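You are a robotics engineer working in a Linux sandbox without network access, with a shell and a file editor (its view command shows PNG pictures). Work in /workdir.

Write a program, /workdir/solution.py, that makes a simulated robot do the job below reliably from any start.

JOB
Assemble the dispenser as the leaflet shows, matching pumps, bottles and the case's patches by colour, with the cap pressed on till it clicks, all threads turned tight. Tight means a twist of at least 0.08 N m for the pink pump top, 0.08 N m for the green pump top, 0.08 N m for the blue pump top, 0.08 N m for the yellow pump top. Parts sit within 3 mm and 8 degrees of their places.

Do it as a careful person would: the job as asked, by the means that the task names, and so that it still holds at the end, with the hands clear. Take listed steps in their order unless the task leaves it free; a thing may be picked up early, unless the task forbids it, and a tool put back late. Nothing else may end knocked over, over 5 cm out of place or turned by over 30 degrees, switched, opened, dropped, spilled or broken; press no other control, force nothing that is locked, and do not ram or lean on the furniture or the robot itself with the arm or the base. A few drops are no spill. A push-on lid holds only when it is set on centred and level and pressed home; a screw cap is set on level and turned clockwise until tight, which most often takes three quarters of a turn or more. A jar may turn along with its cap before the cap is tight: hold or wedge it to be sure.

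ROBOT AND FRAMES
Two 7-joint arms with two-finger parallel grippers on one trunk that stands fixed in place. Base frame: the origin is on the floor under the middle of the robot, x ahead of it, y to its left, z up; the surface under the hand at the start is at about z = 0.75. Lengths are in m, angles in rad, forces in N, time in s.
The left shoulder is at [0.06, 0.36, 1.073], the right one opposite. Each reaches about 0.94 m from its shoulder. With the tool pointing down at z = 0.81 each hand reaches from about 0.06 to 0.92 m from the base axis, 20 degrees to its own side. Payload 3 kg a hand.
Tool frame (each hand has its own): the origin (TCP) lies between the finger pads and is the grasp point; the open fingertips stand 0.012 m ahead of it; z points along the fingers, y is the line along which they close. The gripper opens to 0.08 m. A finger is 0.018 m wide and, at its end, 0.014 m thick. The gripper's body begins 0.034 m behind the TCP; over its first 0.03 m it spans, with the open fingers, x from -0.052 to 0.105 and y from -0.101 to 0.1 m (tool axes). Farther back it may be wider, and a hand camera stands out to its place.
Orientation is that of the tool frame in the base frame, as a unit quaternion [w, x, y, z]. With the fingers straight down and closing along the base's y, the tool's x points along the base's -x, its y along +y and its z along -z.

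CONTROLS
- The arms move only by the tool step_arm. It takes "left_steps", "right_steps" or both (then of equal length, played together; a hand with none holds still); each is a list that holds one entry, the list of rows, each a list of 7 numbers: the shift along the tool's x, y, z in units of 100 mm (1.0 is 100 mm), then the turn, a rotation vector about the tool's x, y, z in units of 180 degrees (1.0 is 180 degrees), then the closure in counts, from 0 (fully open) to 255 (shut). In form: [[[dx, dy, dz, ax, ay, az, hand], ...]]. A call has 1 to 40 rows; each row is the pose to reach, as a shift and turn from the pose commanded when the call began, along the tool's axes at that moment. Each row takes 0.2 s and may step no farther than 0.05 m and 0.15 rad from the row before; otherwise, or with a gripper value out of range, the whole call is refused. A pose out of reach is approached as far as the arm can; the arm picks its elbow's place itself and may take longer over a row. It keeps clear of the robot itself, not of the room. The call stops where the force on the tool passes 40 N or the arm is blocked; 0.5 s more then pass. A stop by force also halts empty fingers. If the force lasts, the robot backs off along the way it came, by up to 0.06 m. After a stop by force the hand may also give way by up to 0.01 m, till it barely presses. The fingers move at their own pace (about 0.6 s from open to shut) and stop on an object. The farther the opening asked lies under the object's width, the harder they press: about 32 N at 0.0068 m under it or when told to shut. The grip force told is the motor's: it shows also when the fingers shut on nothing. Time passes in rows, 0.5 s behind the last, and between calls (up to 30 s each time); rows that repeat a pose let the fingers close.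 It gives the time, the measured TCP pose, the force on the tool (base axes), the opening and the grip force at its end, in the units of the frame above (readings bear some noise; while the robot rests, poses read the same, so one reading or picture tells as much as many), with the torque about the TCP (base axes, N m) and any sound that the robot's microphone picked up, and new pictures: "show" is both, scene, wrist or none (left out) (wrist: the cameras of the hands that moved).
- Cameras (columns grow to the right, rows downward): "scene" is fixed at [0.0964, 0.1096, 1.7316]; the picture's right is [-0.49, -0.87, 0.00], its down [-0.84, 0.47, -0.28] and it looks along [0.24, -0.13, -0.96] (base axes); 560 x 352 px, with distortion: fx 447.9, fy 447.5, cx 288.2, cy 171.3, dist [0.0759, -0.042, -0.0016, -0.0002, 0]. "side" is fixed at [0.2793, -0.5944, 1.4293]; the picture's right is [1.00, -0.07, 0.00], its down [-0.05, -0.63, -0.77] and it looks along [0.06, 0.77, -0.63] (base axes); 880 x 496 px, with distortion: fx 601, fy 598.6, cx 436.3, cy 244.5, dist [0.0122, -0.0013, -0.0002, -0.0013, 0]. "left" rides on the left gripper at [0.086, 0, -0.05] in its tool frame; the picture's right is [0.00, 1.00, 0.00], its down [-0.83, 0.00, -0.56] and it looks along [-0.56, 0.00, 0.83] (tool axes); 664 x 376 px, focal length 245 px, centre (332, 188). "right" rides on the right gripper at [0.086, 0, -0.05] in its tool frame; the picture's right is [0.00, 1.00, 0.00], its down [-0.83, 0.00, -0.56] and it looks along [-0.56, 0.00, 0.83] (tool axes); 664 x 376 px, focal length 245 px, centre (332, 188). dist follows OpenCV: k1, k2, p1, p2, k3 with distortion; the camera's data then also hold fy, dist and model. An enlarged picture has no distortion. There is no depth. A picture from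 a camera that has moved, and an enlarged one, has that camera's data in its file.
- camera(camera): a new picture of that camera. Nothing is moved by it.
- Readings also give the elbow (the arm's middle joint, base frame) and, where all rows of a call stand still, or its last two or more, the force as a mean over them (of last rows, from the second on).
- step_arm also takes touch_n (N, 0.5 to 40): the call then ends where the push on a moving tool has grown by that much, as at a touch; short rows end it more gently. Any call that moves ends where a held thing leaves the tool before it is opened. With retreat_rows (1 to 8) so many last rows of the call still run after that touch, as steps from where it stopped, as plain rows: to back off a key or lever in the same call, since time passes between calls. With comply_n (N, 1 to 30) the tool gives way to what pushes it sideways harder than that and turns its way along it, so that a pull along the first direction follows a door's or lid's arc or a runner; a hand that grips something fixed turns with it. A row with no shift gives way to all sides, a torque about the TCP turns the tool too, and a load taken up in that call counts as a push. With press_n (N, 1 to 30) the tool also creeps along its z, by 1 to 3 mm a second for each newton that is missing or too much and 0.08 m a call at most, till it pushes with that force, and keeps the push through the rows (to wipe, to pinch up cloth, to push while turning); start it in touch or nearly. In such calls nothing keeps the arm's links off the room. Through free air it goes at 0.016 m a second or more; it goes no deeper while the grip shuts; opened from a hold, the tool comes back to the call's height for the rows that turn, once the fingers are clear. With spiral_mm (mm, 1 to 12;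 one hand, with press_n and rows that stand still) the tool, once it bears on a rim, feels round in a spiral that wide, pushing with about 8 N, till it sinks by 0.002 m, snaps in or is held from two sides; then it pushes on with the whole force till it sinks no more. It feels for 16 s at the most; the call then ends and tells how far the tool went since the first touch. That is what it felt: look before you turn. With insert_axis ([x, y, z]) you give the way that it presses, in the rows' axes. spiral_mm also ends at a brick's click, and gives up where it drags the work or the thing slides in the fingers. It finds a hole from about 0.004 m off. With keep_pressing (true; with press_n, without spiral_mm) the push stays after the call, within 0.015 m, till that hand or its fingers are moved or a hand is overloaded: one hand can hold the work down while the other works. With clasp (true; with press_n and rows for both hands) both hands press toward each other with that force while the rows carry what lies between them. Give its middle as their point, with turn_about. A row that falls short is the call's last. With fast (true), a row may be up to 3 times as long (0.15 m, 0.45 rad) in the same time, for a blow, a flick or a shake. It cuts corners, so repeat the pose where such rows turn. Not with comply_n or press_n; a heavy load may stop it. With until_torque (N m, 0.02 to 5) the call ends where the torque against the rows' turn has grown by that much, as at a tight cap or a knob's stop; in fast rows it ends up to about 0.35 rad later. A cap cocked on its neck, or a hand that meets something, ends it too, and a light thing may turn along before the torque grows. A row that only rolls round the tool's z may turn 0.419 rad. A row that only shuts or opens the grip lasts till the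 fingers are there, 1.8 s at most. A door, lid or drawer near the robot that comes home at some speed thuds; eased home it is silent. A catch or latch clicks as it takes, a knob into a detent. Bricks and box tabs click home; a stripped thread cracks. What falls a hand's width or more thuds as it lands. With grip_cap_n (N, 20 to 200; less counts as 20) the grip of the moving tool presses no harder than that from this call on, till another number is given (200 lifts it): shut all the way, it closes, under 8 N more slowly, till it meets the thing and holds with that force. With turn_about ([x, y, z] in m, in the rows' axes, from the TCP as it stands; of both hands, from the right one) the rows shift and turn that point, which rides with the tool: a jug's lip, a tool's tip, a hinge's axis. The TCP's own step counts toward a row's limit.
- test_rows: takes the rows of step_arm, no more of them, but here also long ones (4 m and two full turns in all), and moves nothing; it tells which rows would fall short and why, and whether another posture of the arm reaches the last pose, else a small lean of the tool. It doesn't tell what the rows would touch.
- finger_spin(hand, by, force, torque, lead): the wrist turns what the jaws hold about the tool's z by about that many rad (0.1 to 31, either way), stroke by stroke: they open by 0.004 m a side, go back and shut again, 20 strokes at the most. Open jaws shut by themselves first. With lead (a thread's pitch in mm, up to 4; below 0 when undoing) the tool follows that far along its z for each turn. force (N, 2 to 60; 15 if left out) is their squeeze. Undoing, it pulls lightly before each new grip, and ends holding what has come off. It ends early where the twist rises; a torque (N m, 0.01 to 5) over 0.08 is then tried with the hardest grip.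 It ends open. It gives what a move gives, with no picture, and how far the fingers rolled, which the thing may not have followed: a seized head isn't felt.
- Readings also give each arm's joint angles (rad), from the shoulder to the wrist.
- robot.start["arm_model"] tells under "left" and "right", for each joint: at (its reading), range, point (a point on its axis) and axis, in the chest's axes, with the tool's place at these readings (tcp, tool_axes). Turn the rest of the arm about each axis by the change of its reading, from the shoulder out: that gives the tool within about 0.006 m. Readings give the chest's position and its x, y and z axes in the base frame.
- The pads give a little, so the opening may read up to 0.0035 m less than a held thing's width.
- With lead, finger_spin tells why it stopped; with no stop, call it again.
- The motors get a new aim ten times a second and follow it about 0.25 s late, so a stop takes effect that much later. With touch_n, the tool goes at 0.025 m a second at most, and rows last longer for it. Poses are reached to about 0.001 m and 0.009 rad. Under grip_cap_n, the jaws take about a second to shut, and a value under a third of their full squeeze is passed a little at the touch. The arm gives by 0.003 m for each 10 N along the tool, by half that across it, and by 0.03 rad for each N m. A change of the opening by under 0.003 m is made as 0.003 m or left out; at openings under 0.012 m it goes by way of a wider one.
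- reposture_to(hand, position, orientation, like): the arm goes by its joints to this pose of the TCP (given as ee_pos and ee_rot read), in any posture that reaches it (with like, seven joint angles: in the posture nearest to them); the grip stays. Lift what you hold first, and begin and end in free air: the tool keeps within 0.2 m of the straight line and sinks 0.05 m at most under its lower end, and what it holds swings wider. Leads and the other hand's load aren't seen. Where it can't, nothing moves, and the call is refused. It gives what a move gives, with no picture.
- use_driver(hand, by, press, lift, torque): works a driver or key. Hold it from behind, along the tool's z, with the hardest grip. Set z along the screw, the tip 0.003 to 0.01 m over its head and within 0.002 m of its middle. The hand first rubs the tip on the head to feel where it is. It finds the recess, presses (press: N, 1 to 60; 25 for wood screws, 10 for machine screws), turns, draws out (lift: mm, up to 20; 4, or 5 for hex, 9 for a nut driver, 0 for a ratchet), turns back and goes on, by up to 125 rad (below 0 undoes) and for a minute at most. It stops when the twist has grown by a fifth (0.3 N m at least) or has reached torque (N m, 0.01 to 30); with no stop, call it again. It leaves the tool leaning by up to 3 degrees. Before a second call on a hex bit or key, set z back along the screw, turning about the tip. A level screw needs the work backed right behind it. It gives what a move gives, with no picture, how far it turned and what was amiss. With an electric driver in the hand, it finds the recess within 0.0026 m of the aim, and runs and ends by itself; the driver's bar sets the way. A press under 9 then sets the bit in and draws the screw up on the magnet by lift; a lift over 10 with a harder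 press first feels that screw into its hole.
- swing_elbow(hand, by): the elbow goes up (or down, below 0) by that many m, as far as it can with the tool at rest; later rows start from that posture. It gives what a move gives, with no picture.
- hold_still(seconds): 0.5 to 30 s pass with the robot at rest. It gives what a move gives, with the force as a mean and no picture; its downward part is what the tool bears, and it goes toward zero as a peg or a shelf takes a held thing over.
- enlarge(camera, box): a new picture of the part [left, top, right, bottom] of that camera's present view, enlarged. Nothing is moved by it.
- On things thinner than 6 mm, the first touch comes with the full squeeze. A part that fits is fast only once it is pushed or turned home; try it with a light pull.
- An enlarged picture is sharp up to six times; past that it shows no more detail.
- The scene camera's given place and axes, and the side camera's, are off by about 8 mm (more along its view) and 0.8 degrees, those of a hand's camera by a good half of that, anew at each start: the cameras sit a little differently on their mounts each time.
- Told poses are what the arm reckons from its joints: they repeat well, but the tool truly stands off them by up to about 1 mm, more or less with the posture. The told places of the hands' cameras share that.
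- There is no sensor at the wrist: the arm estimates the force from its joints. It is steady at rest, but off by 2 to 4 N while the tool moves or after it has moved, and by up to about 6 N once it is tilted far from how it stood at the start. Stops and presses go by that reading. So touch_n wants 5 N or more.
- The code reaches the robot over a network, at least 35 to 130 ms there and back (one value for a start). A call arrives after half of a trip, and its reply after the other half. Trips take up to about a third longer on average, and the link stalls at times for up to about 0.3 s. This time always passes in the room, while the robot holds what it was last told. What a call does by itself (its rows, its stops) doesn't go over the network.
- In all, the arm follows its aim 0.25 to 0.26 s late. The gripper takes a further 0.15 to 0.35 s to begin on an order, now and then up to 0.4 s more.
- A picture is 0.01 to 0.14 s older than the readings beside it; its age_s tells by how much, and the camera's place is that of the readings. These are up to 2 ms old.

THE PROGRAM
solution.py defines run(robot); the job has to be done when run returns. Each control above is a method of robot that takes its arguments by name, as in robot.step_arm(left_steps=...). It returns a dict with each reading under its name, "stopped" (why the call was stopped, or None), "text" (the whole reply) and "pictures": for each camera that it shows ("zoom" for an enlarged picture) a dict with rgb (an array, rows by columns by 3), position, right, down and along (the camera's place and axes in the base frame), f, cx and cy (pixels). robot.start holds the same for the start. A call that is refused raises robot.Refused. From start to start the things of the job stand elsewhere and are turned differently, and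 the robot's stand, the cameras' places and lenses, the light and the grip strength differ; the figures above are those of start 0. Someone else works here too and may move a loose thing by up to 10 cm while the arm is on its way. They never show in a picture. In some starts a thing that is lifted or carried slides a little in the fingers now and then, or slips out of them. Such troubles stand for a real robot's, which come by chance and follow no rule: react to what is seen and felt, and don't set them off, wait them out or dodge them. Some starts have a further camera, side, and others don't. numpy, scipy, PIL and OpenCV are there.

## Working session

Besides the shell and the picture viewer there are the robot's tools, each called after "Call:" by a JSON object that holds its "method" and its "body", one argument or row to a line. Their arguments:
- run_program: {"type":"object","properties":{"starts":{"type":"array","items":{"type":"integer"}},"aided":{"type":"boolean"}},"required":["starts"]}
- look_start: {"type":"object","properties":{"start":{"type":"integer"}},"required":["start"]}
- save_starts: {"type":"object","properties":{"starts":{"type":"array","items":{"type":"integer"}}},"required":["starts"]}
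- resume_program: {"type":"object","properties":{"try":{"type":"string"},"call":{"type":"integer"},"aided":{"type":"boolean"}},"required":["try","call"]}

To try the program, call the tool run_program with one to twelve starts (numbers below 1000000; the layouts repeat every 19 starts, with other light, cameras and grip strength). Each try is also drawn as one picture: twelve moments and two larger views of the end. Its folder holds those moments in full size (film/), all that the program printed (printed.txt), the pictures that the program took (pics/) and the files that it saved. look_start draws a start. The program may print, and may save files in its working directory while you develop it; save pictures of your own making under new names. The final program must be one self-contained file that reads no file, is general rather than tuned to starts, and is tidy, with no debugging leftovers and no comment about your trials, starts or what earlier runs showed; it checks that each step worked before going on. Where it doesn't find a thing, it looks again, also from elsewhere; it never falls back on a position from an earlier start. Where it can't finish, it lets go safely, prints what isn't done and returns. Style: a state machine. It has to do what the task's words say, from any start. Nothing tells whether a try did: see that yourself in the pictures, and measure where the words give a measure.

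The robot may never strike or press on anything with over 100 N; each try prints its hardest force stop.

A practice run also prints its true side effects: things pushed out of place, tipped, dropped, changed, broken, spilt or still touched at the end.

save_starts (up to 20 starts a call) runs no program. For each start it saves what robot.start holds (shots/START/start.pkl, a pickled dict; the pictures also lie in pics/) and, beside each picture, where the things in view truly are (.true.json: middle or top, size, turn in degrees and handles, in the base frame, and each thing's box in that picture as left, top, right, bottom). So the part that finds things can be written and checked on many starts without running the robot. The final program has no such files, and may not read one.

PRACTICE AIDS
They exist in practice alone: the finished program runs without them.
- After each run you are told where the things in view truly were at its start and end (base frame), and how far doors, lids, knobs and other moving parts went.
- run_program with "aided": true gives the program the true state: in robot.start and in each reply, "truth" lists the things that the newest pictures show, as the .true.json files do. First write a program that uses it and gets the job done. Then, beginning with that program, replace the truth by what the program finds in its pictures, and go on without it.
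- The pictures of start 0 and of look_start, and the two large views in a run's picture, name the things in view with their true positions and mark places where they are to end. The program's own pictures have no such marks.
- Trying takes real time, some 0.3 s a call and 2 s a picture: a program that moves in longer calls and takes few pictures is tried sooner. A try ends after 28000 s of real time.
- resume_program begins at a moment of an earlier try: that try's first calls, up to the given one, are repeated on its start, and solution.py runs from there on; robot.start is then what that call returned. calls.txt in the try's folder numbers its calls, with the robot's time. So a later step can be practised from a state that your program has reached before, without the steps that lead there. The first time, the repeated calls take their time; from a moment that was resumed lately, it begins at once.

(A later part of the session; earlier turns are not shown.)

View /workdir/v1.png

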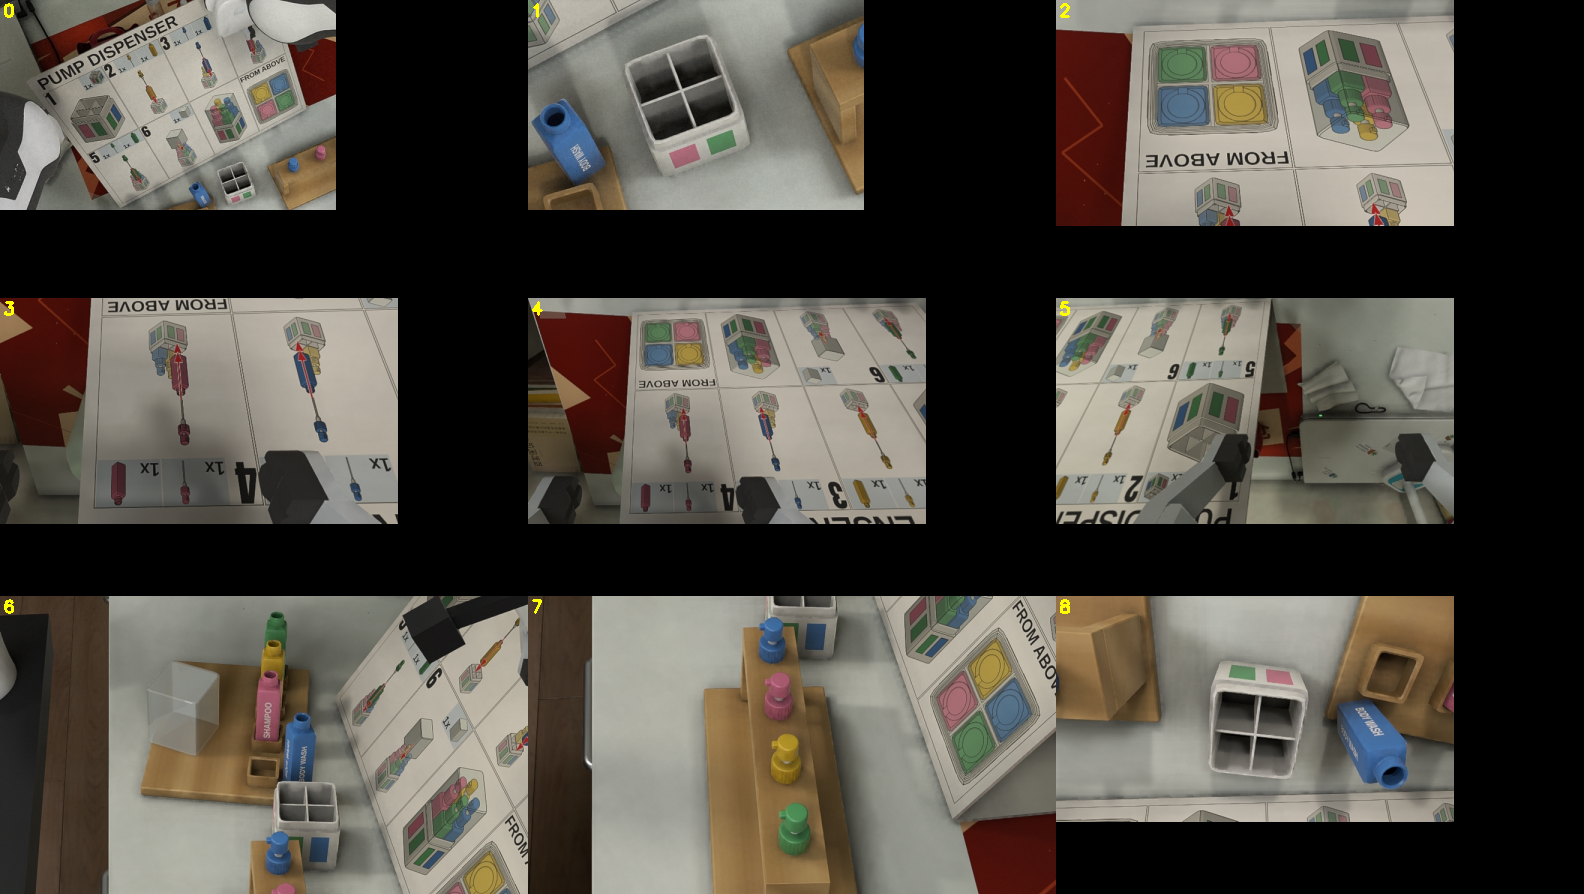

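```bash
cd /workdir; cat dev/e3.py; echo; cat runs/006_start0/printed.txt | cut -c1-420 | tail -30; echo ------; cat dev/e5.py; cat runs/008_start0/printed.txt | cut -c1-400 | tail -20
```

```text
def run(robot):
    x=X(robot); h='left'; x.cam(h)
    yb=np.array(x.T('yellow travel')['centre']); P=lambda z:[yb[0],yb[1],z]
    def st(tag):
        x.zoom_at(h,P(0.855),3,'s'); print(tag); x.tell('yellow pump','yellow travel','board')
    x.go(h,P(0.885),down(0),step=0.02,touch_n=6,say=True); st('in')
    x.go(h,P(0.85),down(0),step=0.003,touch_n=6,say=True); st('touch')
    x.say(h,x.width(h,0.032)); st('released')
    z=x.T('yellow pump')['foot_top_z'][1]-0.033+0.016
    x.go(h,P(z),down(0),say=True)
    for i in range(8):
        r=x.take(robot.finger_spin(hand=h,by=1.5,force=15,torque=0.12,lead=2.5)); x.say(h,r); st('spin %d'%i)
        if i==0: print(r['text'])
    x.save()

t=102.2 left [0.4159 0.2477 0.8582]  F [0.9, -0.4, 0.5] T [0.19, 0.11, 0.01] w 0.031 0.2 {'stopped': None, 'fingers rolled': 1.501, 'strokes': 2}
spin 2
   truth yellow pump top [0.416, 0.247, 0.824] 35.0 0 [0.772, 0.875]
   truth yellow travel bottle [0.416, 0.247, 0.806] -104.0 0 [0.762, 0.851]
   truth bottle board [0.372, 0.228, 0.763] -101.0 0 [0.75, 0.776]
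t=122.5 left [0.4162 0.248  0.8583]  F [0.2, -0.2, -0.7] T [0.06, 0.15, 0.1] w 0.03 0.0 {'stopped': None, 'fingers rolled': 1.501, 'strokes': 2}
spin 3
   truth yellow pump top [0.416, 0.247, 0.823] -50.0 0 [0.772, 0.875]
   truth yellow travel bottle [0.416, 0.247, 0.806] -104.0 0 [0.762, 0.851]
   truth bottle board [0.372, 0.228, 0.763] -101.0 0 [0.75, 0.776]
t=136.2 left [0.4158 0.2483 0.8578]  F [0.0, 0.0, 0.0] T [0.0, -0.02, 0.0] w 0.031 0.1 {'stopped': None, 'fingers rolled': 1.501, 'strokes': 2}
spin 4
   truth yellow pump top [0.416, 0.247, 0.823] -136.0 0 [0.771, 0.874]
   truth yellow travel bottle [0.416, 0.247, 0.806] -104.0 0 [0.762, 0.851]
   truth bottle board [0.372, 0.228, 0.763] -101.0 0 [0.75, 0.776]
t=156.5 left [0.4158 0.2487 0.8577]  F [0.4, -0.9, -0.2] T [0.06, 0.18, 0.0] w 0.03 0.1 {'stopped': None, 'fingers rolled': 1.501, 'strokes': 2}
spin 5
   truth yellow pump top [0.416, 0.247, 0.822] 140.0 0 [0.771, 0.874]
   truth yellow travel bottle [0.416, 0.247, 0.806] -104.0 0 [0.762, 0.851]
   truth bottle board [0.372, 0.228, 0.763] -101.0 0 [0.75, 0.776]
t=169.0 left [0.4163 0.2491 0.8574]  F [0.8, -0.9, -0.2] T [0.15, 0.13, 0.06] w 0.031 0.1 {'stopped': 'the twist at the wrist rose to the torque asked for', 'fingers rolled': 0.209, 'strokes': 2}
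spin 6
   truth yellow pump top [0.416, 0.247, 0.822] 117.0 0 [0.771, 0.874]
   truth yellow travel bottle [0.416, 0.247, 0.806] -103.0 0 [0.762, 0.851]
   truth bottle board [0.372, 0.228, 0.763] -101.0 0 [0.75, 0.776]
t=187.5 left [0.4162 0.2495 0.8575]  F [1.2, -0.1, 0.2] T [0.06, 0.17, 0.0] w 0.031 0.0 {'stopped': 'the twist at the wrist rose to the torque asked for', 'fingers rolled': 0.035, 'strokes': 2}
spin 7
   truth yellow pump top [0.416, 0.247, 0.822] 111.0 0 [0.77, 0.873]
   truth yellow travel bottle [0.416, 0.247, 0.806] -101.0 0 [0.762, 0.851]
   truth bottle board [0.372, 0.228, 0.763] -101.0 0 [0.75, 0.776]
------
def run(robot):
    x=X(robot); h='left'; x.cam(h); t0=time.time()
    yb=np.array(x.T('yellow travel')['centre']); P=lambda z:[yb[0],yb[1],z]
    def st(tag):
        x.cam(h); a,b=x.T('yellow pump'),x.T('yellow travel'); print(tag,'pump',a['yaw'],a['foot_top_z'][1],'bottle',b['yaw'],'board',x.T('board')['centre'],x.T('board')['yaw'],'real',round(time.time()-t0))
    def roll(a,dz=0,n=None,**kw):
        n=n or int(np.ceil(abs(a)/23))
        rows=[[0,0,dz*10*k/n,0,0,a/180*k/n,x.cl[h]] for k in range(1,n+1)]
        r=x.take(robot.step_arm(left_steps=[rows],**kw)); return r
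    x.width(h,0.032); roll(-190); x.go(h,P(0.856),down(60))
    for by,tq in ((8,0.05),(1,0.08),(1,0.1),(1,0.12),(1,0.15),(1,0.2),(1,0.3),(1,0.45)):
        r=x.take(robot.finger_spin(hand=h,by=by,force=20,torque=tq,lead=2.5)); 
        print(r['time_s'],tq,{k:v for k,v in r.items() if not k.startswith(('left','right','chest','pictures','text','truth','time_s'))},r['left_joint angles'][6]); st('  ')
    x.save()
171.0 0.05 {'stopped': 'the twist at the wrist rose to the torque asked for', 'fingers rolled': 3.857, 'strokes': 4} -0.133
   pump 178.0 0.874 bottle -101.0 board [0.372, 0.228, 0.763] -101.0 real 42
183.4 0.08 {'stopped': 'the twist at the wrist rose to the torque asked for', 'fingers rolled': 0.035, 'strokes': 2} -0.33
   pump 165.0 0.874 bottle -101.0 board [0.372, 0.228, 0.763] -101.0 real 59
195.7 0.1 {'stopped': 'the twist at the wrist rose to the torque asked for', 'fingers rolled': 0.052, 'strokes': 2} -0.492
   pump 160.0 0.873 bottle -102.0 board [0.372, 0.228, 0.763] -101.0 real 77
208.1 0.12 {'stopped': 'the twist at the wrist rose to the torque asked for', 'fingers rolled': 0.052, 'strokes': 2} -0.677
   pump 160.0 0.873 bottle -102.0 board [0.372, 0.228, 0.763] -101.0 real 92
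220.3 0.15 {'stopped': 'the twist at the wrist rose to the torque asked for', 'fingers rolled': 0.035, 'strokes': 2} -0.826
   pump 161.0 0.873 bottle -102.0 board [0.372, 0.228, 0.763] -101.0 real 111
234.5 0.2 {'stopped': 'the twist at the wrist rose to the torque asked for', 'fingers rolled': 0.541, 'strokes': 2} -1.361
   pump 159.0 0.873 bottle -103.0 board [0.372, 0.228, 0.763] -101.0 real 132
242.6 0.3 {'stopped': None, 'fingers rolled': 0.995, 'strokes': 1} -2.072
   pump 158.0 0.873 bottle -104.0 board [0.372, 0.227, 0.763] -102.0 real 146
249.5 0.45 {'stopped': None, 'fingers rolled': 0.995, 'strokes': 1} -3.056
   pump 157.0 0.873 bottle -106.0 board [0.372, 0.227, 0.763] -102.0 real 156
```

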